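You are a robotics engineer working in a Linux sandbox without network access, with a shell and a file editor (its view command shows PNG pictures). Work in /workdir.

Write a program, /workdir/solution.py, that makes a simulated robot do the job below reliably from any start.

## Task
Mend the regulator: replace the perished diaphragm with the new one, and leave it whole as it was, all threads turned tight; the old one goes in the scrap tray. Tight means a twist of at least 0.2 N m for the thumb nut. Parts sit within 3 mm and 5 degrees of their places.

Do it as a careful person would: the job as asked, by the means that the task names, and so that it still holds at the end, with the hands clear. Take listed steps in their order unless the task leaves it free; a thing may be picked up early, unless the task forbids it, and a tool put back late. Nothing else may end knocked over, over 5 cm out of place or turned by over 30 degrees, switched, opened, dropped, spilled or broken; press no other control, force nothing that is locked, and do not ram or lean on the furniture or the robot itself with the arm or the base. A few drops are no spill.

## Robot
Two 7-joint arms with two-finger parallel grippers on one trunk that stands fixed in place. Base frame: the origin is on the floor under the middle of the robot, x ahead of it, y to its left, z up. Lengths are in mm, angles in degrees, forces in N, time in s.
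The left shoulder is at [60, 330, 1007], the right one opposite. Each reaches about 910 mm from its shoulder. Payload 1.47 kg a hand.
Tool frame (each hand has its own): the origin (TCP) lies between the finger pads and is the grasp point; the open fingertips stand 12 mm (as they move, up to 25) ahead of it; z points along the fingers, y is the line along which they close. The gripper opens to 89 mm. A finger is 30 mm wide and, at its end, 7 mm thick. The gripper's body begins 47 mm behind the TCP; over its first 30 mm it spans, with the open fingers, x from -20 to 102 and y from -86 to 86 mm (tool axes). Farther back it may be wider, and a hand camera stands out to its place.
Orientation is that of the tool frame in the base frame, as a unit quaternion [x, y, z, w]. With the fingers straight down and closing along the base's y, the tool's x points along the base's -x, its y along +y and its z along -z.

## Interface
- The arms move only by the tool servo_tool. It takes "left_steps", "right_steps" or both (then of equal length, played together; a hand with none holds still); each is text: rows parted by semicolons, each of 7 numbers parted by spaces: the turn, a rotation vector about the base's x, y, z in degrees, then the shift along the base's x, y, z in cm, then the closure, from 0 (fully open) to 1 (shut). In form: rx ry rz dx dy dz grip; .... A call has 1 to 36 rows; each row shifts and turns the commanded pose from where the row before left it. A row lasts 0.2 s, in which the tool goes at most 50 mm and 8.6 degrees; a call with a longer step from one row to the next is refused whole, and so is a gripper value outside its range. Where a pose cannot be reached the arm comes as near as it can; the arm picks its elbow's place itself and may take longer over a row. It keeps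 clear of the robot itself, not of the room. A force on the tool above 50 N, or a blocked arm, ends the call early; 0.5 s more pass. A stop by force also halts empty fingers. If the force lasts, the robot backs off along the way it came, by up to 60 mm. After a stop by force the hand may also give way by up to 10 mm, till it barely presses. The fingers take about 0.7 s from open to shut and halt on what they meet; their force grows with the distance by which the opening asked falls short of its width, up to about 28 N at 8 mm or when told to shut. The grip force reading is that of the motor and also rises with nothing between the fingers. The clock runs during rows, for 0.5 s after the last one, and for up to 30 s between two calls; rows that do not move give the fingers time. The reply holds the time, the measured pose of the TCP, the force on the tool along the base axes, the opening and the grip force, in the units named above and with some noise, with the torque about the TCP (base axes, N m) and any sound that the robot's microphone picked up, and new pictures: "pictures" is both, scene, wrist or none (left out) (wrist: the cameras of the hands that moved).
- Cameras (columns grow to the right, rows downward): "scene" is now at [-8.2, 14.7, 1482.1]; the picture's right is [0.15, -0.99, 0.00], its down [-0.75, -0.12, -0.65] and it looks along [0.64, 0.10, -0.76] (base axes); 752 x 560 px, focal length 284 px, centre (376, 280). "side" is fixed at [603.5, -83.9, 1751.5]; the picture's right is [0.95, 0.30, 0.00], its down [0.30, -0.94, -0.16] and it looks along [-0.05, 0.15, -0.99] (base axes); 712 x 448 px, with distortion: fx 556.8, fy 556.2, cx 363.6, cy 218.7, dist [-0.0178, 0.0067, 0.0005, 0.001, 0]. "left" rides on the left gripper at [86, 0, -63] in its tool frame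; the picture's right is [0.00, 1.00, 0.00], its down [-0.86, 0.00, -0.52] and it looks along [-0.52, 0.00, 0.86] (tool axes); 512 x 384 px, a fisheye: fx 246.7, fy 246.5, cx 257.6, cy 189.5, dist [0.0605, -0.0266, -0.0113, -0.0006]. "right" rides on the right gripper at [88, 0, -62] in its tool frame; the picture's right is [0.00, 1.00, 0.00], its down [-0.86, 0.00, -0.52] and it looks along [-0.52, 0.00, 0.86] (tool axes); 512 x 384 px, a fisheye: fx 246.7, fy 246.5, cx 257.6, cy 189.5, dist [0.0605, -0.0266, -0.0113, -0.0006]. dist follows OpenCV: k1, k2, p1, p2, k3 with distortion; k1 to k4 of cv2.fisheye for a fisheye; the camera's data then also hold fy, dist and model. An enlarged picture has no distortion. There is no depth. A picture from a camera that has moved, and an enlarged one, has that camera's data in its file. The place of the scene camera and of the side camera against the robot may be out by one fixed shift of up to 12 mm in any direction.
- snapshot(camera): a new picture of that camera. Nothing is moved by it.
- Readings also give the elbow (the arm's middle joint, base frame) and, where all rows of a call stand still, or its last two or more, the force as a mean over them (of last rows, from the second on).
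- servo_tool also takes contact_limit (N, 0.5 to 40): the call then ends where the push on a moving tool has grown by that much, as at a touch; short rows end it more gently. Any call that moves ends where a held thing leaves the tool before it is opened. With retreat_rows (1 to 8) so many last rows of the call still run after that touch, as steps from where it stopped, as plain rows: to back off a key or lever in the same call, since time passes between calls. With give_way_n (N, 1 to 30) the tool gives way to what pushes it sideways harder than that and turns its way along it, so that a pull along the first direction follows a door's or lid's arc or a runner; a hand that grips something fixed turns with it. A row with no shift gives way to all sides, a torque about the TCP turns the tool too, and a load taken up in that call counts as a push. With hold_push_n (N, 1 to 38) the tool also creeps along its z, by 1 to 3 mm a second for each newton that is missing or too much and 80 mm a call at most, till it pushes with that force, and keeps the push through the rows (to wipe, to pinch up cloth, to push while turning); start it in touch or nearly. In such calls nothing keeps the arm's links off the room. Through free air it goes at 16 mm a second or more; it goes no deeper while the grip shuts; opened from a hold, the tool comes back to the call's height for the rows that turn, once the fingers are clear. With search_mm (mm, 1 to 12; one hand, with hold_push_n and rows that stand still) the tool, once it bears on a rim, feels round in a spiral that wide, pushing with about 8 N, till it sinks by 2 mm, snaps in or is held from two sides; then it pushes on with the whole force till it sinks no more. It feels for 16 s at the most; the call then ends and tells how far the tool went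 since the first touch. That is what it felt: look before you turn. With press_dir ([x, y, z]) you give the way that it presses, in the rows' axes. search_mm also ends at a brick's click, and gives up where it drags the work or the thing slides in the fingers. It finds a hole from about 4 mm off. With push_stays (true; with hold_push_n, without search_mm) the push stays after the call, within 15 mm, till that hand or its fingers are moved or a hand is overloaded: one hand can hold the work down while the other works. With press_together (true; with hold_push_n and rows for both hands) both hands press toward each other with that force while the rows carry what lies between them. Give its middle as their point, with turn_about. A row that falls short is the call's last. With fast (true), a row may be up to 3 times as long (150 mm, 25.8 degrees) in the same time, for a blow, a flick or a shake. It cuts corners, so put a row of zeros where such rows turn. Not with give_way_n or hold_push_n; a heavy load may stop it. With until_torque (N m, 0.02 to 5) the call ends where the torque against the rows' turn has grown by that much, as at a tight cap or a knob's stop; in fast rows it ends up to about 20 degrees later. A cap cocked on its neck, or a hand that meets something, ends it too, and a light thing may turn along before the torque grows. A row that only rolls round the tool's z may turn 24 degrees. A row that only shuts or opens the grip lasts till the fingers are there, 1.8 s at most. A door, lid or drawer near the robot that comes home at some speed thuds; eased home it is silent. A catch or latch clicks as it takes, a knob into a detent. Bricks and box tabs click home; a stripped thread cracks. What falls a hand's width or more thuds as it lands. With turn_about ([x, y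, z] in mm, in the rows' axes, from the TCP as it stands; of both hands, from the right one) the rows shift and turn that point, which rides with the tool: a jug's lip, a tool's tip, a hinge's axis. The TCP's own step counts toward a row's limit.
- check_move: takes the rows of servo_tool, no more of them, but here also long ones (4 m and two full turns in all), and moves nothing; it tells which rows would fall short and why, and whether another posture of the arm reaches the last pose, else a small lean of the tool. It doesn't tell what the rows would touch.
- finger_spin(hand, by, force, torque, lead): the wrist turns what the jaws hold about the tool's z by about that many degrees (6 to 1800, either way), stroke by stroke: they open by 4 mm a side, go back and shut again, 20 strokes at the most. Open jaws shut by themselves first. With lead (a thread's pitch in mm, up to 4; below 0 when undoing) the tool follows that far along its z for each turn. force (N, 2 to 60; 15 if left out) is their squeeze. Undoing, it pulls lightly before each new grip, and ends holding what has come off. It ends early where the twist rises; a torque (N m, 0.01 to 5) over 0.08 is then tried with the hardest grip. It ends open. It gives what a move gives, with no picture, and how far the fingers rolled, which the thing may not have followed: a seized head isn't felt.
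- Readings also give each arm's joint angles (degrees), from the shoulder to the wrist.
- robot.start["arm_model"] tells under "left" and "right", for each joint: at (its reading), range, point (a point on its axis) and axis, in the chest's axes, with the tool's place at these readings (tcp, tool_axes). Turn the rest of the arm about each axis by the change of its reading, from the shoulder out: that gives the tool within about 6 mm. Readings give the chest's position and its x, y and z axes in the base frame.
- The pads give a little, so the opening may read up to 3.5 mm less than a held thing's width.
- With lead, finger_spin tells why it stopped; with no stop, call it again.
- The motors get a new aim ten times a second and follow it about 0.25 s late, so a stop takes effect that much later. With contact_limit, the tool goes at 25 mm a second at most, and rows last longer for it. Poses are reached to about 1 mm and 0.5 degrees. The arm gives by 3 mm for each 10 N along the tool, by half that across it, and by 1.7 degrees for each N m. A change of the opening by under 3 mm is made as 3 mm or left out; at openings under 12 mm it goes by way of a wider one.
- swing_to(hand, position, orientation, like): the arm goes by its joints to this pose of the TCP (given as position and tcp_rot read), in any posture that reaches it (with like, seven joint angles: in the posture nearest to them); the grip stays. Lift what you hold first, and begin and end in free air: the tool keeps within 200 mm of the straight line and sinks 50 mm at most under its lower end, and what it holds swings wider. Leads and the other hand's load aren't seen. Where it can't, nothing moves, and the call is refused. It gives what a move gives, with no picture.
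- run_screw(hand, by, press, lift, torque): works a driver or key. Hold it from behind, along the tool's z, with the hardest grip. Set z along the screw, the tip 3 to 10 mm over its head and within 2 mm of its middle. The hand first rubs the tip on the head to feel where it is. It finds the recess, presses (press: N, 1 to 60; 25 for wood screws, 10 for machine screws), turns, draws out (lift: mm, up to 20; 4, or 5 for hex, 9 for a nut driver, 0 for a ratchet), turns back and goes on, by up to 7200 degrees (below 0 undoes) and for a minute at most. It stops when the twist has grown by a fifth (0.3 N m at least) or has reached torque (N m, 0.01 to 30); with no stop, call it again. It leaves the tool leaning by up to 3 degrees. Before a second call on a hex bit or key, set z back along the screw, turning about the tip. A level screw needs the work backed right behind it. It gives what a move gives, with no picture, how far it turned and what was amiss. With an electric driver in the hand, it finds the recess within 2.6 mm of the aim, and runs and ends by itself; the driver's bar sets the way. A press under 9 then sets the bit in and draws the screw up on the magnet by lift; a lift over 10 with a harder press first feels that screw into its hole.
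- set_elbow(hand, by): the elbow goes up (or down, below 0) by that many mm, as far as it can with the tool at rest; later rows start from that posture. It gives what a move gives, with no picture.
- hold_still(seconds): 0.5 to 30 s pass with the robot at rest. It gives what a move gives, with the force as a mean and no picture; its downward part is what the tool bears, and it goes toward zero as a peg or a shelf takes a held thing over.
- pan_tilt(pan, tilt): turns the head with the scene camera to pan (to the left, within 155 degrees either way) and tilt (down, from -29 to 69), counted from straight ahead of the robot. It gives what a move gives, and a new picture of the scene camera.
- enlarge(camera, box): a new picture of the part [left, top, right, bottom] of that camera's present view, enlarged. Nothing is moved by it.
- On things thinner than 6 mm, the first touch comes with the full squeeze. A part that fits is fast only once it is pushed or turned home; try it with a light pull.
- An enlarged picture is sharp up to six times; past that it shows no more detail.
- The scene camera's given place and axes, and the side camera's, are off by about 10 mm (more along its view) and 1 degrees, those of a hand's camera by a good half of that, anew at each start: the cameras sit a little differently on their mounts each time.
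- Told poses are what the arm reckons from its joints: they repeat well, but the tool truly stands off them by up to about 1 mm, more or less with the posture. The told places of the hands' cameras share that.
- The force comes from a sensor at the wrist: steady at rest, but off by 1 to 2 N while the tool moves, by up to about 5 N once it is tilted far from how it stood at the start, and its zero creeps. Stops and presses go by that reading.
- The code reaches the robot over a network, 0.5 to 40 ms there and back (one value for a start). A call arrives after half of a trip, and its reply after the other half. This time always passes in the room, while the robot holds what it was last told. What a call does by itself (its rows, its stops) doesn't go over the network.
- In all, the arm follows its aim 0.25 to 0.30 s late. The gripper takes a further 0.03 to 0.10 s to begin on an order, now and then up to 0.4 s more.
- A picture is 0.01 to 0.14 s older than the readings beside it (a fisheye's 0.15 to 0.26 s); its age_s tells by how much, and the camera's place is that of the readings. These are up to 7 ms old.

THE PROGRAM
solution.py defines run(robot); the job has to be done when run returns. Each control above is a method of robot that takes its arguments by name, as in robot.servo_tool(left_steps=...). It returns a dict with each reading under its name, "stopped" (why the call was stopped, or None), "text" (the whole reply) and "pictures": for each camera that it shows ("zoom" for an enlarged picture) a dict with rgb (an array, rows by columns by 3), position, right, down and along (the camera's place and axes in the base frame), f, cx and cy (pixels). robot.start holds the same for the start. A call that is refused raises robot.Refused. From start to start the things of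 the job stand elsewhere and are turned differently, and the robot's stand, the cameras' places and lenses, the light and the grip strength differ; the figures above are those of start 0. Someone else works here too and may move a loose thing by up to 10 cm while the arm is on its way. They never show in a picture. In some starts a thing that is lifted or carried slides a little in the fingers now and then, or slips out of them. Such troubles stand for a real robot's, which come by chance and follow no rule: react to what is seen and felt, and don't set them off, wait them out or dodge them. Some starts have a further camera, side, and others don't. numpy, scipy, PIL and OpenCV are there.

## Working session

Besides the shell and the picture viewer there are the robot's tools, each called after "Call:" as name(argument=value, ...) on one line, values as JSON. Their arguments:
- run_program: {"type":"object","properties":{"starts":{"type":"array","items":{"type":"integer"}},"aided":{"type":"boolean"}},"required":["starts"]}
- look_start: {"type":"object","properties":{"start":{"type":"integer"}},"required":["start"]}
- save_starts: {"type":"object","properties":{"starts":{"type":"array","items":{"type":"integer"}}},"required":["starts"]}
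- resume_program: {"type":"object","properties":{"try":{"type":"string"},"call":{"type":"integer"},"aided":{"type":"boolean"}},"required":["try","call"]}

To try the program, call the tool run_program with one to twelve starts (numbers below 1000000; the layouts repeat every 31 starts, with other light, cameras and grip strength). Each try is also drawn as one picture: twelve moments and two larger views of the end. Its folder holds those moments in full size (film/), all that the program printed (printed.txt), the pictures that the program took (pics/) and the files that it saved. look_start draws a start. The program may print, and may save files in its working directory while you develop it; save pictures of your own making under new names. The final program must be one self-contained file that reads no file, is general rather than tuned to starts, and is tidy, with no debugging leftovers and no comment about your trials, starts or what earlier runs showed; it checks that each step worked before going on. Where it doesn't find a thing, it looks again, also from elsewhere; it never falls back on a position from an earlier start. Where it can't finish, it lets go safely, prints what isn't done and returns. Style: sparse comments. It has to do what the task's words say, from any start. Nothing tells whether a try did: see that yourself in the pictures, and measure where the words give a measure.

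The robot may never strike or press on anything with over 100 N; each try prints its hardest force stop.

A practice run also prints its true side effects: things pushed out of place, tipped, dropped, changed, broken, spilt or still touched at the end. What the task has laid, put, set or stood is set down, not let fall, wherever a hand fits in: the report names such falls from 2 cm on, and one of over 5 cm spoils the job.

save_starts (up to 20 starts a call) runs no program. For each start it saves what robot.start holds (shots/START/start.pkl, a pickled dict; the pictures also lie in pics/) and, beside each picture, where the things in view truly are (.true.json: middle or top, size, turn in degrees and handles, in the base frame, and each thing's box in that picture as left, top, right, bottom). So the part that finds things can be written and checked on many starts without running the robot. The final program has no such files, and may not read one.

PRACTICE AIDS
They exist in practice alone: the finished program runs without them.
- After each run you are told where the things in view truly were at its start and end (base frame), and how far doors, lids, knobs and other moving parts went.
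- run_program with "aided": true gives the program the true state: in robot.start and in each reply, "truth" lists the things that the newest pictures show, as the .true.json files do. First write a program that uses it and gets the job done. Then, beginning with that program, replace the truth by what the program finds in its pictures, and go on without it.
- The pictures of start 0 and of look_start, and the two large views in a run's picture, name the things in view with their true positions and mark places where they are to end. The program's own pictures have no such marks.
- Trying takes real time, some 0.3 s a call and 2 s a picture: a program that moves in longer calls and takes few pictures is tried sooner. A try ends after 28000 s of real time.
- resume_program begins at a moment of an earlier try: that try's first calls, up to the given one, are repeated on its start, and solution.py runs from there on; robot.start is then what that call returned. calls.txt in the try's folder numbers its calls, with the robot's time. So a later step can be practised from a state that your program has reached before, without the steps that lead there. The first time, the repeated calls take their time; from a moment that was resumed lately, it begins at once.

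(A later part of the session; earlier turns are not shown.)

```bash
cd /workdir && W=150 dev/lg 025_start0 225 420 | grep -v "reply: stopped in row.*\(force\|torque\)" | grep "TROUBLE\|examine\|pick\|set down\|=="; echo; W=150 dev/lg 025_start39 217 330 | grep "TROUBLE\|examine\|pick\|set down\|=="; echo;  W=150 dev/lg 025_start35 215 300 | grep -v "reply: stopped in row.*\(force\|torque\)"
```

```text
  518 #236 == fitting the first nut
  518 #236 pick thumb nut left [549.7  23.7 767.4] y105 lean -0 roll 0 ((26), T, (0.7393214339882292))
  536 #247 TROUBLE the thumb nut slipped out of the fingers
  549 #255   examine thumb nut [583.2  43.9 755.3] y-179.5 t179.1 0.6 | err [-0.7 -1.1 -0.7] ty -73.0 tilt 180
  557 #257 pick thumb nut left [574.1  43.2 769.9] y-176 lean 51 roll -0 ((26), F, (235.4942978959615))
  580 #266 set down thumb nut [559.4 116.1 769.4] y89.7 t24.9 w25.2 f[0.2, 0.2, -0.2] tq[-0.02, 0.03, 0.02] True -0.2
  593 #275   examine thumb nut [561.4 124.3 751.6] y62.3 t86.6 0.71 | err [-0.7 -0.8  0.1] ty 177.0 tilt 90
  602 #277 pick thumb nut left [564.1 149.2 769.4] y84 lean 57 roll 0 ((26), F, (60.632397378246324))
  609 #281 TROUBLE the fingers met something on the way to the thumb nut
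  622 #290   examine thumb nut [561.6 125.2 750.7] y85.3 t79.9 0.55 | err [-0.5  0.   0.1] ty 177.0 tilt 90
  642 #300   examine thumb nut [561.8 123.7 752.2] y-93.7 t90.5 0.68 | err [-0.6 -1.3  0.1] ty 177.0 tilt 90
  652 #302 pick thumb nut left [563.3 146.9 770.6] y86 lean 51 roll 0 ((26), F, (81.28857292181785))
  661 #308 TROUBLE the thumb nut slipped out of the fingers
  676 #317   examine thumb nut [570.1 107.5 744.3] y-121.3 t44.8 0.86 | err [-0.8 -0.8 -0. ] ty -138.0 tilt 44
  682 #319 pick thumb nut left [565.6  94.6 771.9] y71 lean -35 roll 0 ((26), F, (33.51602778701522))
  699 #328 set down thumb nut [561.1 185.3 770.7] y44.9 t10.1 w26.0 f[0.7, -0.1, 0.1] tq[0.01, 0.06, 0.0] True 2.6
  712 #337   examine thumb nut [554.6 178.6 740.2] y149.5 t2.9 0.86 | err [-0.5 -2.   0.2] ty -157.0 tilt 0
  712 #337 pick thumb nut left [554.5 179.2 767.4] y45 lean -0 roll 0 ((26), T, (2.2606785660117725))
  725 #343 TROUBLE the thumb nut slipped out of the fingers
  739 #352   examine thumb nut [554.3 178.9 739.8] y120.0 t1.8 0.84 | err [ 0.2 -0.9 -0.2] ty -162.0 tilt 0
  739 #352 pick thumb nut left [554.1 179.2 767.4] y60 lean -0 roll 0 ((26), T, (1.993241815016556))
  873 #393 == fitting the second nut
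  873 #393 pick thumb nut right [550.  -50.4 767.4] y-120 lean -0 roll 0 ((26), T, (1.510678566011771))
  888 #403 TROUBLE the thumb nut slipped out of the fingers
  902 #412   examine thumb nut [550.  -51.3 739.5] y-179.8 t0.6 0.88 | err [-1.  -0.3 -0.5] ty -84.0 tilt 0
  902 #412 pick thumb nut right [550.  -51.4 767.4] y-120 lean -0 roll 0 ((26), T, (1.510678566011771))

  487 #221 == fitting the first nut
  487 #221 pick thumb nut left [551.8  24.  767.2] y104 lean -0 roll 0 ((26), T, (0.8650519218346049))
  505 #232 TROUBLE the thumb nut slipped out of the fingers
  517 #240   examine thumb nut [577.8 -26.2 732.9] y-0.0 t1.4 0.7 | err [ 0.9 -0.1 -7.1] ty 97.0 tilt 180
  535 #246 pick thumb nut right [578.  -26.  771.2] y-31 lean -0 roll 0 ((26), F, (24.95842559143869))
  552 #255 set down thumb nut [550.7  40.3 770.5] y-90.0 t0.3 w26.1 f[0.6, -0.1, 0.2] tq[0.04, 0.05, 0.01] True -0.7
  554 #258 TROUBLE the thumb nut does not sit as it should
  571 #267   examine thumb nut [550.3  36.3 755.1] y179.9 t178.1 0.59 | err [ 0.5  0.2 -0.9] ty 38.0 tilt 180
  588 #273 pick thumb nut left [541.5  39.8 769.8] y158 lean 52 roll 0 ((26), F, (231.98310167839634))
  610 #282 set down thumb nut [550.3 -58.3 769.3] y90.1 t24.9 w25.7 f[-0.5, 0.2, 0.4] tq[-0.03, -0.08, -0.02] True -0.1
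  624 #291   examine thumb nut [554.  -50.2 751. ] y87.1 t88.6 0.77 | err [ 1.3 -0.2 -0.8] ty -2.0 tilt 90
  640 #297 pick thumb nut right [548.3 -38.6 775.3] y-92 lean -28 roll 15 ((26), F, (125.61744941713496))
  653 #304 TROUBLE the thumb nut slipped out of the fingers
  666 #312   examine thumb nut [498.2 -63.9 743.8] y-169.4 t45.5 0.82 | err [ 0.7  0.6 -0.6] ty -133.0 tilt 45
  671 #314 pick thumb nut right [480.3 -68.8 771.7] y-165 lean 46 roll 0 ((26), F, (32.83682329294051))
  694 #323 set down thumb nut [541.7 -19.6 771.8] y-60.1 t0.2 w25.7 f[0.3, 0.2, 0.5] tq[0.0, 0.03, 0.0] True 0.6
  696 #326 pick thumb nut left [545.2 -24.7 767.2] y59 lean -0 roll 0 ((26), T, (1.5415745793160376))

  489 #216   see cover [553.1 -84.9 739.8] y-90.4 t0.0 0.84 1.0 | err [ 1.1  0.1 -0.2] ty -90.0 tilt 0
  498 #221     reply: stopped in row 6 (right hand): the held thing left the tool; the commanded pose is now the measured one
  498 #221 TROUBLE the cover slipped out of the fingers
  510 #229   examine cover [570.2 -79.7 739.9] y89.9 t0.1 0.86 | err [ 0.2  0.3 -0.1] ty -90.0 tilt 0
  510 #229 pick cover right [570.2 -79.7 775.1] y-105 lean -0 roll 0 ((34), T, (8.488277548435837))
  523 #231   see cover [574.5 -88.1 740.4] y98.1 t0.0 0.11 0.5 | err [30.5 57.9  0.4] ty -90.0 tilt 0
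  523 #231 TROUBLE the cover is no longer where it was
  535 #240   examine cover [ 544.8 -146.   740.7] y90.3 t0.1 0.8 | err [0.8 1.  0.7] ty -90.0 tilt 0
  535 #240 pick cover right [ 544.8 -146.   775.1] y-90 lean -0 roll 0 ((34), T, (0.013322182256236204))
  546 #242   see cover [ 545.  -146.2  739.7] y90.3 t0.0 0.83 1.0 | err [ 1.   0.8 -0.3] ty -90.0 tilt 0
  554 #247     reply: heard: thud | stopped in row 6 (right hand): the held thing left the tool; the commanded pose is now the measured one
  554 #247 TROUBLE the cover slipped out of the fingers
  566 #255   examine cover [ 568.7 -132.2  739.8] y103.8 t0.1 0.86 | err [ 0.7  0.8 -0.2] ty -76.0 tilt 0
  566 #255 pick cover right [ 568.7 -132.2  775.1] y-76 lean -0 roll 0 ((34), T, (1.9159049097788574))
  575 #257   see cover [ 568.6 -132.3  739.6] y103.8 t0.0 0.83 1.0 | err [ 0.6  0.7 -0.4] ty -76.0 tilt 0
  585 #263   in hand cover [ 0.4   0.88 36.13] tilt [ 0.2 -0. ] yaw 5.6 w34.4 0.76 [0.4 1.  0.7] | err [0.9 0.9 0.1] ty -84.0 tilt 0
  594 #269 lower cover [-0.4  0.2 -0.3] [655.4 -20.  835.5] y-96.0 t0.4 w34.4 f[-0.1, -0.2, 0.8] tq[0.01, 0.01, -0.01]
  597 #272   see cover [656.4 -19.4 799.8] y89.4 t0.0 0.74 1.0 | err [ 1.4  0.6 -0.2] ty -90.0 tilt 0
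  597 #272 == fitting the first nut
  597 #272 pick thumb nut left [546.1  24.3 767.6] y90 lean -0 roll 0 ((26), T, (0.45956984063711215))
  607 #278   see thumb nut [546.1  24.6 739.5] y89.8 t0.0 1.0 1.0 | err [ 0.1 -0.4 -0.5] ty -52.0 tilt 0
  616 #284   in hand thumb nut [-0.45 -0.16 27.9 ] tilt [0. 0.] yaw 0.0 w24.8 1.0 [-0.1 -0.1  0.1] | err [ 0.2  0.1 -1.1] ty -52.0 tilt 1
  622 #288 lower thumb nut [-0.1 -0.1  5.8] [655.   23.2 841.5] y89.8 t0.1 w24.8 f[0.2, 0.3, 1.1] tq[-0.09, -0.01, -0.02]
```

```bash
cd /workdir; ls; wc -l src/*.py; cat build.sh; cat /tmp/ed.py
```

```text
__pycache__
build.sh
dev
pics
runs
sheet.png
shots
solution.py
src
src_v1
src_v2
src_v3
start0
v.png
v1.png
v2.png
   92 src/a_geom.py
  152 src/b_shapes.py
  285 src/c_vision.py
  187 src/d_arm.py
  181 src/e_plan.py
  212 src/f_find.py
  170 src/g_hand.py
  175 src/h_job.py
 1454 total
#!/bin/bash
# build.sh dev [extra] | final
cd /workdir
if [ "$1" = final ]; then cat src/*.py | grep -v '#D$' > solution.py
else (cat src/[a-d]_*.py dev/devlog.py src/[e-h]_*.py; [ -n "$2" ] && cat "$2") > solution.py; fi
python3 -m py_compile solution.py && wc -l solution.py
def sub(p, old, new, n=1):
    p = '/workdir/src/' + p
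    s = open(p).read()
    assert s.count(old) == n, (p, s.count(old), old)
    open(p, 'w').write(s.replace(old, new))
```

```bash
cd /workdir; cat src/a_geom.py src/b_shapes.py src/c_vision.py
```

```text
"""Replaces the diaphragm of the water regulator."""
import math
from collections import namedtuple
from functools import cached_property, lru_cache
from itertools import cycle

import cv2
import numpy as np
from scipy.optimize import least_squares
from scipy.spatial.transform import Rotation

UP = np.array([0., 0., 1.])


class Trouble(Exception):
    """A step did not go as it should."""


# Poses are 4 x 4 matrices in mm; angles are in degrees.

def pose(at=(0, 0, 0), turn=(0, 0, 0)):
    m = np.eye(4)
    m[:3, :3] = Rotation.from_rotvec(np.array(turn, float), degrees=True).as_matrix()
    m[:3, 3] = at
    return m


def flat(at, yaw=0.):
    return pose(at, (0, 0, yaw))


def hand_pose(at, yaw, lean=0.):
    """Fingers down; at yaw 0 the hand camera is on the robot's side, and a lean raises it."""
    return flat(at, yaw) @ pose(turn=(0, 180 + lean, 0))


def place_of(m):
    return m[:3, 3].copy()


def shifted(m, by):
    return pose(by) @ m


def turned(m, turn, about=None):
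    about = place_of(m) if about is None else np.asarray(about)
    return pose(about, turn) @ pose(-about) @ m


def backed_off(tool, by):
    return tool @ pose((0, 0, -by))


def apply(m, points):
    return np.asarray(points, float) @ m[:3, :3].T + m[:3, 3]


def inverse(m):
    return np.linalg.inv(m)


def turn_between(a, b):
    return Rotation.from_matrix(b[:3, :3] @ a[:3, :3].T).as_rotvec(degrees=True)


def wrap(angle, period=360):
    return (angle + period / 2) % period - period / 2


def yaw_of(m):
    return math.degrees(math.atan2(m[1, 0], m[0, 0]))


def hand_yaw(m):
    return np.degrees(np.arctan2(-m[..., 0, 1], m[..., 1, 1]))


def tilt_of(m):
    return math.degrees(math.acos(np.clip(m[2, 2], -1, 1)))


def heading(yaw):
    return np.array([math.cos(math.radians(yaw)), math.sin(math.radians(yaw)), 0.])


def apart(a, b):
    return float(np.linalg.norm(np.asarray(a)[:2] - np.asarray(b)[:2]))


def circle(count):
    angles = np.linspace(0, 2 * np.pi, count, endpoint=False)
    return np.c_[np.cos(angles), np.sin(angles), np.zeros(count)]


class Shape:
    """Convex prisms, and the points that show as edges; those with a normal show only on the contour."""

    def __init__(self):
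        self.points, self.tangents, self.normals = np.zeros((3, 0, 3))
        self.solids, self.corners = [], []

    def _edges(self, points, heights, tangents, normals=(0, 0, 0)):
        for z in heights:
            self.points = np.vstack([self.points, points + UP * z])
            self.tangents = np.vstack([self.tangents, np.broadcast_to(tangents, points.shape)])
            self.normals = np.vstack([self.normals, np.broadcast_to(normals, points.shape)])
        return self

    def ring(self, radius, *heights, x=0.):
        out = circle(int(24 + 2 * radius))
        return self._edges(out * radius + [x, 0, 0], heights, np.cross(UP, out))

    def contour(self, radius, low, high):
        return self._edges(circle(48) * radius, np.arange(low, high, 0.8), UP, circle(48))

    def outline(self, corners, *heights, skip=4.):
        corners = np.c_[corners, np.zeros(len(corners))]
        for a, b in zip(corners, np.roll(corners, -1, 0)):
            length = np.linalg.norm(b - a)
            steps = np.linspace(skip, length - skip, int(length / 2.5))[:, None]
            self._edges(a + steps * (b - a) / length, heights, (b - a) / length)
        return self

    def prism(self, corners, low, high):
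        corners = np.array(corners, float)
        normals = (np.roll(corners, -1, 0) - corners)[:, ::-1] * [1, -1]
        normals /= np.linalg.norm(normals, axis=1)[:, None]
        sides = np.c_[normals, np.zeros(len(normals)), (normals * corners).sum(1)]
        self.solids.append(np.vstack([sides, [0, 0, 1, high], [0, 0, -1, -low]]))
        self.corners.append(np.vstack([np.c_[corners, np.full(len(corners), z)] for z in (low, high)]))
        return self

    def cylinder(self, radius, low, high, x=0.):
        return self.prism(circle(24)[:, :2] * radius * 1.008 + [x, 0], low, high)

    def add(self, other, at=np.eye(4)):
        self.points = np.vstack([self.points, apply(at, other.points)])
        self.corners += [apply(at, corners) for corners in other.corners]
        self.tangents = np.vstack([self.tangents, other.tangents @ at[:3, :3].T])
        self.normals = np.vstack([self.normals, other.normals @ at[:3, :3].T])
        for planes in other.solids:
            normals = planes[:, :3] @ at[:3, :3].T
            self.solids.append(np.c_[normals, planes[:, 3] + normals @ at[:3, 3]])
        return self

    def narrowed(self, factor):
        shape, scale = Shape(), np.array([1, factor, 1])
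        shape.points, shape.tangents, shape.normals = self.points * scale, self.tangents * scale, self.normals
        shape.solids = [planes / [*scale, 1] for planes in self.solids]
        return shape

    def lowest(self, at):
        return apply(at, np.vstack(self.corners))[:, 2].min()

    def hides(self, eye, points):
        hidden = np.zeros(len(points), bool)
        for planes in self.solids:
            inside = planes[:, 3] - 0.25 - points @ planes[:, :3].T
            rate = (eye - points) @ planes[:, :3].T + 1e-9
            t = inside / rate
            enter = np.where(rate < 0, t, 0).max(1)
            leave = np.where(rate > 0, t, 1).min(1)
            hidden |= enter < leave
        return hidden

    def gaps(self, points):
        """How far each point stays from the solids; heights are well known, so a gap on top counts fourfold."""
        return np.min([((points @ planes[:, :3].T - planes[:, 3]) * (1 + 3 * np.maximum(planes[:, 2], 0) ** 2)).max(1)
                       for planes in self.solids], 0)

    def gap(self, points):
        return self.gaps(points).min()


def box(x0, x1, y0, y1):
    return [(x1, y0), (x1, y1), (x0, y1), (x0, y0)]


# The parts, each with its foot at z = 0.
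FLANGE = 8.
TRAY_FLOOR = 4.
STUD_X = 44.
OCTAGON = [(57, -11.3), (57, 11.3), (16.2, 32), (-16.2, 32), (-57, 11.3), (-57, -11.3), (-16.2, -32), (16.2, -32)]
NUT = Shape().ring(12.25, 16).ring(3.25, 16).cylinder(13, 6, 16).cylinder(6.7, 0, 6)
NUT_ALL_ROUND = (Shape().ring(12.25, 16).ring(12.55, 6.1).contour(12.8, 7.5, 15).cylinder(12.2, 6.3, 16)
                 .ring(3.25, 0, 16).ring(6.5, 0, 5.9).contour(6.6, 1.2, 5.5).cylinder(6.3, 0, 6.3))
COVER = (Shape().outline(OCTAGON, 0, FLANGE).prism(OCTAGON, 0, FLANGE)
         .ring(3.5, FLANGE, x=STUD_X).ring(3.5, FLANGE, x=-STUD_X)
         .ring(17, 24).cylinder(17, FLANGE, 24).ring(14, 28).cylinder(14, 24, 28))
COVER_ALL_ROUND = Shape().add(COVER).ring(3.5, 0, x=STUD_X).ring(3.5, 0, x=-STUD_X)
DIAPHRAGM = (Shape().ring(25.5, 1, 4.4).ring(21.9, 4.9).cylinder(25.5, 1, 2.5)
             .ring(10.1, 5.7).cylinder(10, 0, 5.7).ring(5.5, 22).cylinder(6, 0, 21))
TRAY = (Shape().outline(box(-65, 65, -55, 55), 28, skip=12).outline(box(-62, 62, -52, 52), 28, skip=12)
        .prism(box(-65, -59, -55, 55), 0, 28).prism(box(59, 65, -55, 55), 0, 28)
        .prism(box(-65, 65, -55, -49), 0, 28).prism(box(-65, 65, 49, 55), 0, 28)
        .prism(box(-65, 65, -55, 55), 0, TRAY_FLOOR))

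# The regulator and what is round it, from the middle of the seat: the face on which the cover rests.
SEAT_HEIGHT = 60.
BOARD_TOP = -40.
RECESS_DEPTH = 5.
STUD_TOP = 17.8
PITCH = 1.
WHOLE = Shape().add(COVER).add(NUT, pose((STUD_X, 0, FLANGE))).add(NUT, pose((-STUD_X, 0, FLANGE)))
PIPES = Shape().prism(box(-90, 90, -14, 14), -36, -8)
BODY = (Shape().prism(box(-100, 100, -45, 45), -SEAT_HEIGHT, BOARD_TOP).prism(OCTAGON, BOARD_TOP, 0).add(PIPES)
        .cylinder(4, 0, STUD_TOP, x=STUD_X).cylinder(4, 0, STUD_TOP, x=-STUD_X))
CARDS = Shape().add(Shape().prism(box(0, 200, -900, 900), -100, 400), pose((0, 0, -SEAT_HEIGHT), (0, 18, 0)))
CARDS_BEHIND = 112.
WORK_AREA = np.array([(-190, -700), (150, 410)])

FULL_WIDTH = 89.


def tip_ahead(width):
    return float(np.interp(width, [0, 12, 26, 40, 60, FULL_WIDTH], [24.2, 25, 24.9, 24, 20.9, 12]))


def finger_boxes(width):
    """The fingers as boxes (x0, x1, y0, y1, z0, z1) in the tool frame."""
    tip, half, boxes = tip_ahead(width), width / 2, []
    for thick, z0, z1 in ((8, tip - 14, tip), (15, tip - 34, tip - 14), (32, tip - 48, tip - 34), (52, -65, tip - 48)):
        boxes += [(-15.5, 15.5, half - 0.7, half + thick, z0, z1), (-15.5, 15.5, -half - thick, 0.7 - half, z0, z1)]
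    return boxes


def fingers(width):
    shape = Shape()
    for x0, x1, y0, y1, z0, z1 in finger_boxes(width):
        shape.prism(box(x0 - 0.5, x1 + 0.5, y0, y1), z0, z1 + 1)
    return shape


@lru_cache
def hand_points(width):
    """Points on the fingers, the palm, the wrist and the camera, closer together toward the tips."""
    rest = [(-25, 30, -55, 55, -100, -42), (-45, 45, -60, 60, -300, -100), (60, 104, -18, 18, -120, -47)]
    points = []
    for bounds in np.reshape(finger_boxes(width) + rest, (-1, 3, 2)):
        spacing = 4 + 0.12 * (tip_ahead(width) - bounds[2, 1])
        lines = [np.linspace(low, high, 2 + int((high - low) / spacing)) for low, high in bounds]
        cells = np.stack(np.meshgrid(*lines), -1).reshape(-1, 3)
        points.append(cells[((cells == bounds[:, 0]) | (cells == bounds[:, 1])).any(1)])
    return np.vstack(points)

# Colours as log(red / green), log(blue / green), once the bench's paint is brought to its own.
TINTS = {'bench': (-0.09, -0.25), 'grey': (0.01, -0.05), 'dun': (0.09, -0.17), 'wood': (0.26, -0.42),
         'brass': (0.21, -0.8), 'blue': (-0.33, 0.38), 'red': (0.9, -0.22)}


class View:
    """A picture and its camera; mount corrects the camera's told place."""

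    def __init__(self, picture, mount=None):
        self.picture = picture
        self.rgb = picture['rgb']
        self.told = np.eye(4)
        self.told[:3] = np.array([picture[k] for k in ('right', 'down', 'along', 'position')]).T
        self.mount = np.eye(4) if mount is None else mount
        self.fingers, self.lookalikes = Shape(), Shape()

    @property
    def camera(self):
        return self.told @ self.mount

    @property
    def eye(self):
        return place_of(self.camera)

    @cached_property
    def lab(self):
        return cv2.GaussianBlur(cv2.cvtColor(self.rgb.astype(np.float32) / 255, cv2.COLOR_RGB2Lab), (0, 0), 1.0)

    @cached_property
    def tints(self):
        """For each pixel, 1 in the layer of the nearest tint."""
        level = np.log(cv2.GaussianBlur(self.rgb.astype(np.float32), (0, 0), 1.0) + 8)
        ratio = level[..., [0, 2]] - level[..., [1]]
        green = -ratio.mean(2)
        paint = (green > 0.11) & (green < 0.28) & (ratio[..., 0] < 0) & (ratio[..., 1] > -0.45)
        if paint.mean() > 0.02:
            ratio += TINTS['bench'] - np.median(ratio[paint], 0)
        nearest = np.linalg.norm(ratio[:, :, None] - list(TINTS.values()), axis=3).argmin(2)
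        return {name: (nearest == i).astype(np.float32) for i, name in enumerate(TINTS)}

    def tinted(self, points, **weights):
        pixels = self.pixels(points)
        layer = sum(weight * self.tints[name] for name, weight in weights.items())
        beyond = self.eye + 1.2 * (points.reshape(-1, 3) - self.eye)
        hidden = self.fingers.hides(self.eye, beyond) | self.lookalikes.hides(self.eye, beyond)
        return sample(layer, pixels) * (self.shows(pixels) & ~hidden.reshape(points.shape[:-1]))

    def pixels(self, points, camera=None):
        camera = self.camera if camera is None else camera
        x, y, z = np.moveaxis((np.asarray(points, float) - camera[:3, 3]) @ camera[:3, :3], -1, 0)
        p = self.picture
        if p.get('model') == 'fisheye':
            r = np.hypot(x, y) + 1e-9
            angle = np.minimum(np.arctan2(r, z), 1.4)
            scale = angle * np.polyval([*p['dist'][::-1], 1], angle ** 2) / r
        else:
            scale = 1 / np.maximum(z, 1e-3)
        return np.stack([p['f'] * x * scale + p['cx'] - 0.5,
                         p.get('fy', p['f']) * y * scale + p['cy'] - 0.5], -1)

    def shows(self, pixels, margin=2):
        size = np.array(self.rgb.shape[1::-1])
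        return ((pixels > margin) & (pixels < size - 1 - margin)).all(-1)

    def pixels_per_mm(self, point):
        return self.picture['f'] / np.linalg.norm(point - self.eye)

    def edges(self, shape, at):
        """The shape's visible edge points, their pixels and their normals in the picture."""
        points = apply(at, shape.points)
        pixels = self.pixels(points)
        along = self.pixels(apply(at, shape.points + 0.1 * shape.tangents)) - pixels
        normals = along[:, ::-1] * [1, -1] / (np.linalg.norm(along, axis=1)[:, None] + 1e-9)
        seen = self.shows(pixels) & ~self.fingers.hides(self.eye, points)
        eye = apply(inverse(at), self.eye)
        seen &= ~shape.hides(eye, shape.points)
        seen &= np.abs(((eye - shape.points) * shape.normals).sum(1)) < 0.065 * np.linalg.norm(eye[:2])
        return shape.points[seen], pixels[seen], normals[seen]

    def nearest_edges(self, pixels, normals, window):
        """Offset and contrast of the strongest colour step along each normal."""
        steps = np.arange(-math.ceil(window) - 2, math.ceil(window) + 2.1, 0.5)
        profile = sample(self.lab, pixels[:, None] + normals[:, None] * steps[:, None])
        slope = np.linalg.norm(profile[:, 4:] - profile[:, :-4], axis=2) / 2
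        steps = steps[2:-2]
        peak = np.zeros_like(slope)
        peak[:, 1:-1] = slope[:, 1:-1] * ((slope[:, 1:-1] >= slope[:, :-2]) & (slope[:, 1:-1] >= slope[:, 2:]))
        best = np.clip((peak * np.exp(-0.5 * (steps / window) ** 2)).argmax(1), 1, len(steps) - 2)
        rows = np.arange(len(best))
        a, b, c = (slope[rows, best + k] for k in (-1, 0, 1))
        fine = np.clip(0.5 * (a - c) / np.minimum(a - 2 * b + c, -1e-6), -1, 1)
        return steps[best] + 0.5 * fine, peak[rows, best]


def sample(image, pixels):
    return cv2.remap(image, pixels.astype(np.float32), None, cv2.INTER_LINEAR, borderMode=cv2.BORDER_REPLICATE)


def nudged(m, change, axes):
    """m shifted and turned about its own origin by six numbers given along axes."""
    return shifted(turned(m, axes @ change[3:]), axes @ change[:3])


def fit(shape, start, views, freedom, windows=(2.5, 1.2, 0.7), axes=np.eye(3), mount_freedom=(0,) * 6):
    """Fits a shape's pose, and perhaps the camera mount, to the edges in the views.

    freedom tells how far each of the six numbers may be off. Returns the pose and the
    share of the visible edge points that lie on an edge of the pictures.
    """
    spread = np.array([*freedom, *mount_freedom], float)
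    free = spread > 0
    mount = views[0].mount

    def unpack(x):
        change = np.zeros(12)
        change[free] = x * spread[free]
        return nudged(start, change[:6], axes), mount @ pose(change[6:9], change[9:])

    def misses(x):
        at, new_mount = unpack(x)
        return np.concatenate([((view.pixels(apply(at, points), view.told @ new_mount) - goals) * normals).sum(1)
                               for view, points, goals, normals in matches])

    x, at, support = np.zeros(free.sum()), start, 0.
    for window in windows:
        matches, contrast = [], []
        for view in views:
            points, pixels, normals = view.edges(shape, at)
            if len(points) < 20:
                return start, 0.
            scale = view.pixels_per_mm(place_of(at))
            offsets, strength = view.nearest_edges(pixels, normals, max(window * scale, 2.))
            matches.append((view, points, pixels + normals * offsets[:, None], normals / scale))
            contrast.append(strength)
        contrast = np.concatenate(contrast)
        weight = np.clip((contrast - 0.5) / 2.5, 0, 1)
        for _ in range(3):
            trust = weight / np.sqrt(1 + (misses(x) / (0.25 * window)) ** 2) / 0.5
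            x = least_squares(lambda x: np.r_[misses(x) * trust, x], x, method='lm', max_nfev=60).x
        at, new_mount = unpack(x)
        for view in views:
            view.mount = new_mount
        support = float(np.mean((np.abs(misses(x)) < 0.5) & (contrast > 1.2)))
    return at, support


def scan(shape, guesses, view, radius, step=1.):
    """Slides each guess about horizontally; returns the pose that lies best on edges."""
    scale = view.pixels_per_mm(place_of(guesses[0]))
    blur = max(0.5 * step * scale, 0.6)
    smooth = cv2.GaussianBlur(view.lab, (0, 0), blur)
    gy, gx = np.gradient(smooth, axis=(0, 1))
    tensor = np.dstack([(gx * gx).sum(2), (gx * gy).sum(2), (gy * gy).sum(2)]) * (1 + blur ** 2)
    line = np.arange(-radius, radius + step / 2, step)
    shifts = np.array([(x, y, 0) for x in line for y in line if math.hypot(x, y) <= radius + step])
    best, best_score = guesses[0], -1.
    for guess in guesses:
        points, _, n = view.edges(shape, guess)
        if len(points) < 20:
            continue
        pixels = view.pixels(apply(guess, points) + shifts[:, None])
        xx, xy, yy = np.moveaxis(sample(tensor, pixels), -1, 0)
        across = xx * n[:, 0] ** 2 + 2 * xy * n[:, 0] * n[:, 1] + yy * n[:, 1] ** 2
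        score = (across ** 2 / (xx + yy + 1e-6) / (xx + yy + 20) * view.shows(pixels)).mean(1)
        if score.max() > best_score:
            best, best_score = shifted(guess, shifts[score.argmax()]), score.max()
    return best


def grid(centre, half, cell):
    line = np.arange(-half, half + cell / 2, cell)
    return centre + np.stack(np.meshgrid(line, line, [0], indexing='ij'), -1)[:, :, 0]


def disc_mean(values, inner, outer):
    line = np.arange(-int(outer), int(outer) + 1)
    radius = np.hypot(line, line[:, None])
    kernel = ((radius >= inner) & (radius <= outer)).astype(np.float32)
    return cv2.filter2D(values, -1, kernel / kernel.sum(), borderType=cv2.BORDER_CONSTANT)


def sightings(view, part, centre, half):
    """Rough poses of the part, at the height of centre, by its colour; the likeliest comes first."""
    points = grid(centre + UP * part.waist, half + 2 * part.radius, part.radius / 10)
    own = view.tinted(points, **part.tints)
    around = view.tinted(points, bench=1, **{k: 0.5 for k in ('wood', 'blue') if k not in part.tints})
    score = disc_mean(own, 0, 9) * disc_mean(around, 13, 18) * (1 - disc_mean(own, 13, 18))
    found = []
    while score.max() > 0.03 and len(found) < 4:
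        distance = np.linalg.norm(points - points[np.unravel_index(score.argmax(), score.shape)], axis=2)
        cells = points[(distance < 1.2 * part.radius) & (own > 0.5)]
        score[distance < 2.1 * part.radius] = 0
        if len(cells) > 5:
            x, y = np.linalg.eigh(np.cov(cells[:, :2].T))[1][:, 1]
            found.append(flat(cells.mean(0) - UP * part.waist, math.degrees(math.atan2(y, x))))
    return found


def locate(view, shape, guess, freedom, radius=9, depths=(0,), yaws=(0,)):
    """Searches round the guess, also along the line of sight, and fits the best match."""
    ray = place_of(guess) - view.eye
    guesses = [turned(shifted(guess, ray / ray[2] * depth), UP * yaw) for depth in depths for yaw in yaws]
    return fit(shape, scan(shape, guesses, view, radius), [view], freedom)


def colour_share(view, part, at):
    """How much of the part's visible face has the part's colour."""
    points = apply(at, circle(36) * min(0.65 * part.radius, 24) + UP * part.waist)[None]
    return view.tinted(points, **part.tints).sum() / max(view.tinted(points, **dict.fromkeys(TINTS, 1)).sum(), 1)


def silhouette_scores(view, part, poses, centre, middles):
    """How well the part's colour fills its silhouette, for each turn in poses and each of the middles."""
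    distance = np.linalg.norm(centre - view.eye)
    ahead = (centre - view.eye) / distance
    axes = np.linalg.svd([ahead])[2][1:]
    cell = part.radius / 14

    def cells(points):
        return (points - view.eye) @ axes.T * (distance / cell / ((points - view.eye) @ ahead))[:, None]

    spots = cells(middles)
    half = int(np.abs(spots).max()) + 2
    line = cell * np.arange(-half - 20, half + 21)
    points = centre + line[None, :, None] * axes[0] + line[:, None, None] * axes[1]
    signed = view.tinted(points, **{name: part.tints.get(name, -0.5) for name in TINTS}).astype(np.float32)
    scores = []
    for m in poses:
        mask = np.zeros((41, 41), np.uint8)
        for corners in part.coloured:
            outline = 16 * (cells(centre + (corners - UP * part.waist) @ m[:3, :3].T) + 20)
            cv2.fillConvexPoly(mask, cv2.convexHull(outline.astype(np.int32)), 255, cv2.LINE_AA, 4)
        filled = cv2.matchTemplate(signed, (cv2.GaussianBlur(mask, (0, 0), 0.7) / np.float32(255)) ** 6, cv2.TM_CCORR)
        scores.append(sample(filled, spots.reshape(-1, round(len(spots) ** (1 / 3)), 2) + half).ravel())
    return np.array(scores) / (np.pi * 14 ** 2)


def silhouette_poses(views, part, centre):
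    """The poses, however the part may lie, that best fill its patches of colour in the views."""
    spins = (0,) if part.is_round else range(0, 180, 12)
    poses = np.array([flat((0, 0, 0), azimuth) @ pose(turn=(0, tilt, 0)) @ flat((0, 0, 0), spin)
                      for tilt in range(0, 181, 15) for spin in spins
                      for azimuth in np.linspace(0, 360, 1 + int(24 * math.sin(math.radians(tilt))), endpoint=False)])
    for tried, reach, count in ((poses[::len(poses) // 60], 36, 25), (poses, 3 + part.radius / 4, 11)):
        offsets = np.stack(np.meshgrid(*[np.linspace(-reach, reach, count)] * 3), -1).reshape(-1, 3)
        scores = sum(silhouette_scores(view, part, tried, centre, centre + offsets) for view in views)
        scores -= (offsets ** 2).sum(1) / 70 ** 2
        middles = centre + offsets[scores.argmax(1)]
        centre = middles[scores.max(1).argmax()]
    best = []
    for index in np.argsort(-scores.max(1)):
        m = poses[index]
        if len(best) < 30 and scores[index].max() > 0.15 and all(m[:3, 2] @ other[:3, 2] < 0.95 for other in best):
            best.append(shifted(m, middles[index] - part.middle(m)))
    return best


def best_pose(views, part, rough):
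    """The part's pose near a rough one, standing or not, from two views; also how well it fits."""
    mount, tilt = views[0].mount, 10 if part.grips else 0

    def refined(guess):
        for view in views:
            view.mount = mount
        at, support = fit(part.all_round, guess, views, (4, 4, 4, tilt, tilt, 0 if part.is_round else 6),
                          (4, 2.5, 1.2, 0.7), guess[:3, :3], (1.5, 0, 0, 0, 0, 0))
        return at, support * min(1., max(colour_share(view, part, at) for view in views) / 0.6)

    def merit(found):
        """A pose that explains more edges counts for more."""
        return (found[1] - 0.4) * sum(len(view.edges(part.all_round, found[0])[0]) for view in views)

    yaws = (0,) if part.is_round else range(0, 180, 5)
    guesses = [scan(part.shape, [flat(place_of(rough), yaw) for yaw in yaws], views[0], 36, 1 + part.radius / 60)]
    if part.grips:
        guesses += silhouette_poses(views, part, part.middle(rough))
    best = []
    for keep in (4, 2, 1):
        best = sorted([*best, *map(refined, guesses)], key=merit, reverse=True)[:keep]
        if keep == 4: DEV.log('   hypotheses', [(round(tilt_of(at)), round(float(s), 2)) for at, s in best])  #D
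        guesses = [at for at, _ in best]
        if keep == 4 and part.grips:
            guesses += [at @ pose(UP * 2 * part.disc, (180, 0, 0)) for at in guesses]
    return best[0]
```

```bash
cd /workdir; cat src/d_arm.py src/e_plan.py
```

```text
WRIST_BEHIND, WRIST_ASIDE, ARM_LENGTH = 247., 76., 648.
YAW_RANGE = (30, 280)
WORK_POSTURE = (20, 25, 0, 100, 0, 75, -80)
REST_POSTURE = (5, -15, 0, 120, 0, 85, -140)


class Arm:
    """Tracks one arm's commanded pose (aim) and measured pose (at)."""

    def __init__(self, robot, side):
        self.robot, self.side = robot, side
        self.sign = 1 if side == 'left' else -1
        self.shoulder = np.array([60., 330. * self.sign, 1007.])
        self.read(robot.start)
        self.aim = self.at
        self.opening = self.width
        self.lens = robot.start['pictures'][side]
        self.camera_in_tool = inverse(self.at) @ View(self.lens).told
        self.mount = np.eye(4)
        self.seat = None
        self.held = self.in_hand = self.held_width = None

    def read(self, reply):
        self.at = np.eye(4)
        self.at[:3, :3] = Rotation.from_quat(reply[f'{self.side}_tcp_rot']).as_matrix()
        self.at[:3, 3] = reply[f'{self.side}_position']
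        self.width = reply[f'{self.side}_width']
        self.force = np.array(reply[f'{self.side}_force'])
        self.joints = reply[f'{self.side}_joint angles']
        self.stopped = reply['stopped'] or ''
        self.fell_short = 'out of reach' in reply['text']

    def take(self, reply):
        """Reads the reply to a move, and notices a lost load."""
        self.read(reply)
        if self.stopped or self.fell_short:
            self.aim = self.at
        if self.held and (self.width < self.held_width - 5 or 'left the tool' in self.stopped):
            part, self.held = self.held, None
            part.at, part.astray = self.at @ self.in_hand, True
            raise Trouble(f'the {part.name} slipped out of the fingers')

    def wrist_yaw(self, tools):
        return (self.sign * hand_yaw(tools) + 30) % 360 - 30

    def yaw_along(self, yaw):
        """Of the two hand yaws along that line, the one that suits the wrist."""
        return 115 * self.sign + wrap(yaw - 115 * self.sign, 180)

    def reaches(self, tools, spare=0.):
        along = tools[..., :3, 2]
        wrist = tools[..., :3, 3] - WRIST_BEHIND * along - self.shoulder
        ahead = (wrist * along).sum(-1)
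        aside = np.sqrt((wrist ** 2).sum(-1) - ahead ** 2)
        return np.hypot(ahead, aside - WRIST_ASIDE) < ARM_LENGTH - spare

    def drawn_in(self, tool, spare=3.):
        """The nearest pose toward the shoulder that the arm reaches."""
        for share in np.linspace(0, 0.5, 200):
            nearer = shifted(tool, (self.shoulder - place_of(tool)) * [share, share, 0])
            if self.reaches(nearer, spare):
                break
        return nearer

    def swing(self, goal, posture):
        reply = self.robot.swing_to(hand=self.side, position=place_of(goal).tolist(), like=list(posture),
                                    orientation=Rotation.from_matrix(goal[:3, :3]).as_quat().tolist())
        self.aim = goal
        self.take(reply)
        if self.stopped:
            raise Trouble(f'the {self.side} arm was {self.stopped}')

    def rest(self):
        self.swing(hand_pose((350, 320 * self.sign, 1100), 30 * self.sign), REST_POSTURE)

    def follow(self, steps, **options):
        """Plays (pose, opening) steps, one to a row; tells whether all were played."""
        for first in range(0, len(steps), 36):
            aim, rows = self.aim, []
            for goal, opening in steps[first:first + 36]:
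                # The robot keeps two decimals of a row, so the aim is tracked with just those.
                row = np.round([*turn_between(aim, goal), *(place_of(goal) - place_of(aim)) / 10,
                                np.clip(1 - opening / FULL_WIDTH, 0, 1)], 2)
                aim = shifted(turned(aim, row[:3]), 10 * row[3:6])
                rows.append(' '.join(f'{value:.2f}' for value in row))
            reply = self.robot.servo_tool(**{f'{self.side}_steps': '; '.join(rows)}, **options)
            self.aim, self.opening = aim, opening
            self.take(reply)
            if self.stopped or self.fell_short:
                return False
        return True

    def line(self, goals, step, turn=8., opening=None, start=None):
        steps = []
        start = self.aim if start is None else start
        opening = self.opening if opening is None else opening
        for goal in goals:
            shift, rotation = place_of(goal) - place_of(start), turn_between(start, goal)
            count = max(1, math.ceil(max(np.linalg.norm(shift) / step, np.linalg.norm(rotation) / turn)))
            steps += [(shifted(turned(start, rotation * k), shift * k), opening)
                      for k in np.arange(1, count + 1) / count]
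            start = goal
        return steps

    def move(self, *goals, opening=None, step=None):
        """Moves through free air and comes to rest."""
        steps = self.line(goals, step or (25 if self.held else 45), opening=None if self.held else opening)
        self.follow(steps + steps[-1:] * 2)
        if self.stopped or np.linalg.norm(place_of(self.at) - place_of(goals[-1])) > 6:
            self.aim = self.at
            raise Trouble(f'the {self.side} arm did not get to its goal')
        # Part of each miss is a lasting offset of the command: allow for it from here on.
        miss = place_of(self.at) - place_of(self.aim)
        self.aim = shifted(turned(self.aim, 0.4 * turn_between(self.aim, self.at)), 0.4 * miss)

    def settle(self, goal):
        for _ in range(4):
            self.move(goal)
            if apart(place_of(self.at), place_of(goal)) < 0.3:
                break

    def raised(self, tool, height):
        return self.drawn_in(shifted(tool, UP * max(height - tool[2, 3], 0)))

    def travel(self, goal, height, opening=None):
        """Moves to the goal, keeping above that height on the way across."""
        leaning = min(tilt_of(self.aim), tilt_of(goal)) < 170
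        start, end = (self.raised(tool, height + 45 * leaning) for tool in (self.aim, goal))
        if opening is not None and self.aim[2, 3] < height - 3:
            self.move(start)
        way = [start, end, goal]
        yaws = self.wrist_yaw(np.array([start, end]))
        if np.ptp(yaws) > (60 if leaning else 140):
            way.insert(1, self.drawn_in(hand_pose((place_of(start) + place_of(end)) / 2, self.sign * yaws.mean())))
        self.move(*way, opening=opening)

    def feel(self, goal, limit=3., step=2.):
        """Moves slowly toward the goal; tells whether it touched something on the way."""
        start = self.aim
        steps = self.line([goal], step)
        if self.follow(steps + steps[-1:], contact_limit=limit):
            return False
        if 'line' in self.stopped:
            way = place_of(goal) - place_of(start)
            self.aim = shifted(goal, way * (place_of(self.at) - place_of(goal)).dot(way) / way.dot(way))
        return True

    def press(self, force, **options):
        """Pushes along the fingers; then sets the commanded pose, which the push leaves open, to the true one."""
        self.follow([(self.aim, self.opening)] * 3, hold_push_n=force, **options)
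        self.swing(self.at, self.joints)

    def jaws(self, opening):
        self.held = None
        self.follow([(self.aim, opening)])

    def regrip(self, goal, opening):
        """The steps that open the fingers, go to the goal and shut them."""
        back = self.line([goal], 1.2, 22.6, opening)
        return [(self.aim, opening)] + back + back[-1:] + [(goal, 0.)]

    def stroke(self, start, end, opening, turn, **options):
        """Takes a new grip at start and turns to end; tells whether it got there."""
        ahead = self.line([end], 1.2, turn, 0., start)
        return self.follow(self.regrip(start, opening) + ahead + ahead[-1:], **options)

    def eased(self, tool):
        """The pose shifted a little the way that the hand is pushed sideways."""
        return shifted(tool, np.clip(0.08 * self.force, -0.6, 0.6) * [1, 1, 0])

    def look(self, point=None, size=None):
        """A picture from the hand: all that it sees, or a square of that size round the point."""
        if point is None:
            picture = self.robot.snapshot(camera=self.side)['pictures'][self.side]
        else:
            camera = self.at @ self.camera_in_tool @ self.mount
            half = np.clip(0.5 * size * self.lens['f'] / np.linalg.norm(point - place_of(camera)), 45, 170)
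            bounds = np.array(self.lens['rgb'].shape[1::-1])
            centre = np.clip(View(self.lens).pixels(point, camera), half, bounds - half)
            frame = [int(v) for v in (*(centre - half), *(centre + half))]
            picture = self.robot.enlarge(camera=self.side, box=frame)['pictures']['zoom']
        view = View(picture, self.mount)
        view.fingers.add(fingers(self.width), self.at)
        DEV.picture(self, view)  #D
        return view


BITES = ((0, 8), (0, 4), (-6, 6), (6, 6), (-6, 4), (6, 4), (-11, 4), (11, 4))
NOMINAL_SEAT = (650., 0., 800.)
Grasp = namedtuple('Grasp', 'tool width square cost')


class Part:
    """A loose thing. Its colour shows at the height waist; grips are (width, height), the usual one first."""

    def __init__(self, name, shape, tints, radius, waist, grips=(), all_round=None, is_round=True, soft=False):
        self.name, self.shape, self.tints = name, shape, tints
        self.radius, self.waist, self.grips = radius, waist, grips
        self.is_round, self.soft = is_round, soft
        self.height = shape.points[:, 2].max()
        self.disc = max(shape.corners, key=lambda corners: corners[:, 0].max())[:, 2].mean()
        self.all_round = all_round or shape
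        self.coloured = shape.corners
        self.at = None
        self.astray = self.undisturbed = False
        self.homes, self.axes, self.tried = {}, {}, []

    def middle(self, at=None):
        return apply(self.at if at is None else at, UP * self.waist)

    @cached_property
    def holds(self):
        """Tool poses on the part, with their widths and costs; the first is the square one."""
        ways = [(hand_pose(UP * height, 0, lean) @ pose((aside, 0, depth - tip_ahead(width))), width,
                 10 + 0.5 * abs(lean) + abs(aside) + abs(depth - 8) + 15 * rank)
                for rank, (width, height) in enumerate(self.grips)
                for lean in wrap(np.arange(0, 360, 10)) for aside, depth in BITES]
        tools, widths, costs = (np.array(column) for column in zip(*ways))
        costs[0] = 0
        return tools, widths, costs

    @property
    def width(self):
        return self.grips[0][0]

    @property
    def hold(self):
        """The TCP's height over the foot in the square grasp."""
        return self.holds[0][0, 2, 3]

    def landing(self, in_hand, width):
        """How badly the part, held so, can be stood up on the origin, and the tool pose for it at yaw 0."""
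        options = []
        for lean in range(-35, 56, 5):
            tool = hand_pose((0, 0, 0), 0, lean)
            at = tool @ in_hand
            foot = self.shape.lowest(at)
            low = min(foot, (hand_points(width) @ tool[2, :3]).min() - 1)
            cost = tilt_of(at) + 3 * (foot - low) + 0.2 * abs(lean)
            options.append((cost, shifted(tool, -np.array([*self.middle(at)[:2], low]))))
        return min(options, key=lambda option: option[0])


class Workplace:
    """What is known of the things, and how a hand can get at them."""

    def __init__(self):
        self.nuts = [Part('thumb nut', NUT, {'brass': 1}, 13, 12, [(26, 11), (26, 7.5)], NUT_ALL_ROUND) for _ in range(2)]
        self.cover = Part('cover', COVER, {'blue': 1}, 57, 10, [(34, 19), (64, 4)], COVER_ALL_ROUND, is_round=False)
        self.old, self.new = (Part(name, DIAPHRAGM, tints, 25.5, 5, [(12, 17), (51, 3)], soft=True) for name, tints in
                              (('old diaphragm', {'dun': 1, 'grey': 0.7}), ('new diaphragm', {'red': 1})))
        self.new.coloured = Shape().cylinder(25.5, 1, 4.4).corners
        self.tray = Part('scrap tray', TRAY, {'grey': 1, 'dun': 1}, 80, 18, is_round=False)
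        self.things = [*self.nuts, self.cover, self.old, self.new, self.tray]
        self.seat = flat(NOMINAL_SEAT, 90)

    @property
    def bench(self):
        return self.seat[2, 3] - SEAT_HEIGHT

    @property
    def clear(self):
        """The TCP's height at which a held part passes over the regulator."""
        return self.seat[2, 3] + 70

    def on_bench(self, point):
        return np.array([point[0], point[1], self.bench])

    def in_work_area(self, point):
        offset = (point - place_of(self.seat))[:2]
        return ((offset > WORK_AREA[0]) & (offset < WORK_AREA[1])).all()

    def home(self, part, arm):
        """The part's place in the regulator as that arm's camera measures it."""
        if arm in part.homes:
            return part.homes[arm]
        if part in self.nuts:
            return arm.seat @ pose((STUD_X * (1 - 2 * self.nuts.index(part)), 0, FLANGE))
        return arm.seat @ pose(UP * (0 if part is self.cover else -RECESS_DEPTH))

    def on_regulator(self, at):
        x, y, _ = apply(inverse(self.seat), place_of(at))
        return abs(x) < 100 and abs(y) < 45

    def on_stud(self, at):
        x, y, z = apply(inverse(self.seat), place_of(at))
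        return math.hypot(abs(x) - STUD_X, y) < 6 and z > -4 and tilt_of(at) < 15

    def in_tray(self, at):
        x, y, z = apply(inverse(self.tray.at), place_of(at))
        return abs(x) < 50 and abs(y) < 40 and z < 30

    def at_rest(self, part, at):
        """The measured pose, set upright if it nearly is, and onto the surface that it nearly touches."""
        azimuth = math.degrees(math.atan2(at[1, 2], at[0, 2]))
        middle = part.middle(at)
        if tilt_of(at) < 5 + 60 / part.radius:
            at = flat(middle - UP * part.waist, yaw_of(self.seat if part.is_round else at))
        elif part.is_round:
            at = flat(place_of(at), azimuth) @ pose(turn=(0, tilt_of(at), 0))
        if self.on_regulator(at):
            level = self.seat[2, 3] + BOARD_TOP
        else:
            level = self.bench + TRAY_FLOOR * (part is not self.tray and not self.tray.astray and self.in_tray(at))
        gap = part.shape.lowest(at) - level
        return shifted(at, UP * -gap) if gap < 5 else at

    def cards(self, behind=0.):
        ahead = wrap(yaw_of(self.seat) - 90, 180)
        return Shape().add(CARDS, flat(place_of(self.seat), ahead) @ pose((max(CARDS_BEHIND, behind), 0, 0)))

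    def others(self, part):
        return [other for other in self.things if other is not part and other.at is not None and not other.astray]

    def obstacles(self, part, at):
        shape = self.cards(at[0, 3] + part.radius - self.seat[0, 3]).add(BODY, self.seat)
        for other in self.others(part):
            shape.add(other.shape, other.at)
        return shape

    def grasp(self, arm, part, at, square=False):
        """The best way for that arm to take the part at that pose, or None."""
        if part in self.nuts and self.on_stud(at):
            tool = hand_pose(apply(at, UP * part.hold), arm.yaw_along(yaw_of(self.seat)))
            return Grasp(tool, part.width, True, 0) if arm.reaches(shifted(tool, UP * 10)) else None
        holds, widths, costs = (column[:1 if square else None] for column in part.holds)
        spins = np.arange(0, 360, 15)
        tools = np.array([at @ flat((0, 0, 0), spin) for spin in spins])[:, None] @ holds
        yaws = arm.wrist_yaw(tools)
        lean = np.degrees(np.arccos(np.clip(-tools[..., 2, 2], -1, 1)))
        roll = np.degrees(np.arcsin(np.clip(np.abs(tools[..., 2, 1]), 0, 1)))
        costs = costs + 0.05 * np.abs(yaws - 90) + 0.2 * lean + 0.7 * roll
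        if not part.is_round:
            costs += 0.15 * np.abs(wrap(spins, 180))[:, None]
        for failed in part.tried:
            costs += 8 * ((tools[..., :3, :3] * failed[:3, :3]).sum((2, 3)) > 2.85)
        usable = (yaws > YAW_RANGE[0]) & (yaws < YAW_RANGE[1]) & (lean < 58) & (roll < 30)
        costs[~(usable & arm.reaches(shifted(tools, UP * 25)))] = np.inf
        obstacles, best = self.obstacles(part, at), None
        for spin, hold in zip(*np.unravel_index(np.argsort(costs, axis=None), costs.shape)):
            cost, tool, width = costs[spin, hold], tools[spin, hold], widths[hold]
            if cost >= (best.cost if best else np.inf):
                break
            points = apply(backed_off(tool, tip_ahead(width + 12) - tip_ahead(width)), hand_points(width + 12))
            room = 4 * (points[:, 2].min() - self.bench)
            if room > 2.5 and part.shape.gap(apply(inverse(at), points)) > 2.5:
                room = min(room, obstacles.gap(points), 12)
                if room > 2.5:
                    cost += 12 - room + (part.landing(inverse(tool) @ at, width)[0] if hold else 0)
                    if not best or cost < best.cost:
                        best = Grasp(tool, width, hold == 0, cost)
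        return best

    def placing(self, arm, part, spot, in_hand, width):
        """A tool pose that stands the held part on the spot with room round the hand, or None."""
        base = part.landing(in_hand, width)[1]
        if part.is_round:
            yaws = [arm.sign * yaw for yaw in sorted(range(*YAW_RANGE, 15), key=lambda yaw: abs(yaw - 90))]
        else:
            yaws = [arm.yaw_along(yaw_of(spot) - yaw_of(base @ in_hand))]
        obstacles = self.obstacles(part, spot)
        for yaw in yaws:
            tool = flat(place_of(spot), yaw) @ base
            if arm.reaches(shifted(tool, UP * 35), 4) and obstacles.gap(apply(tool, hand_points(width + 12))) > 9:
                return tool
        return None
```

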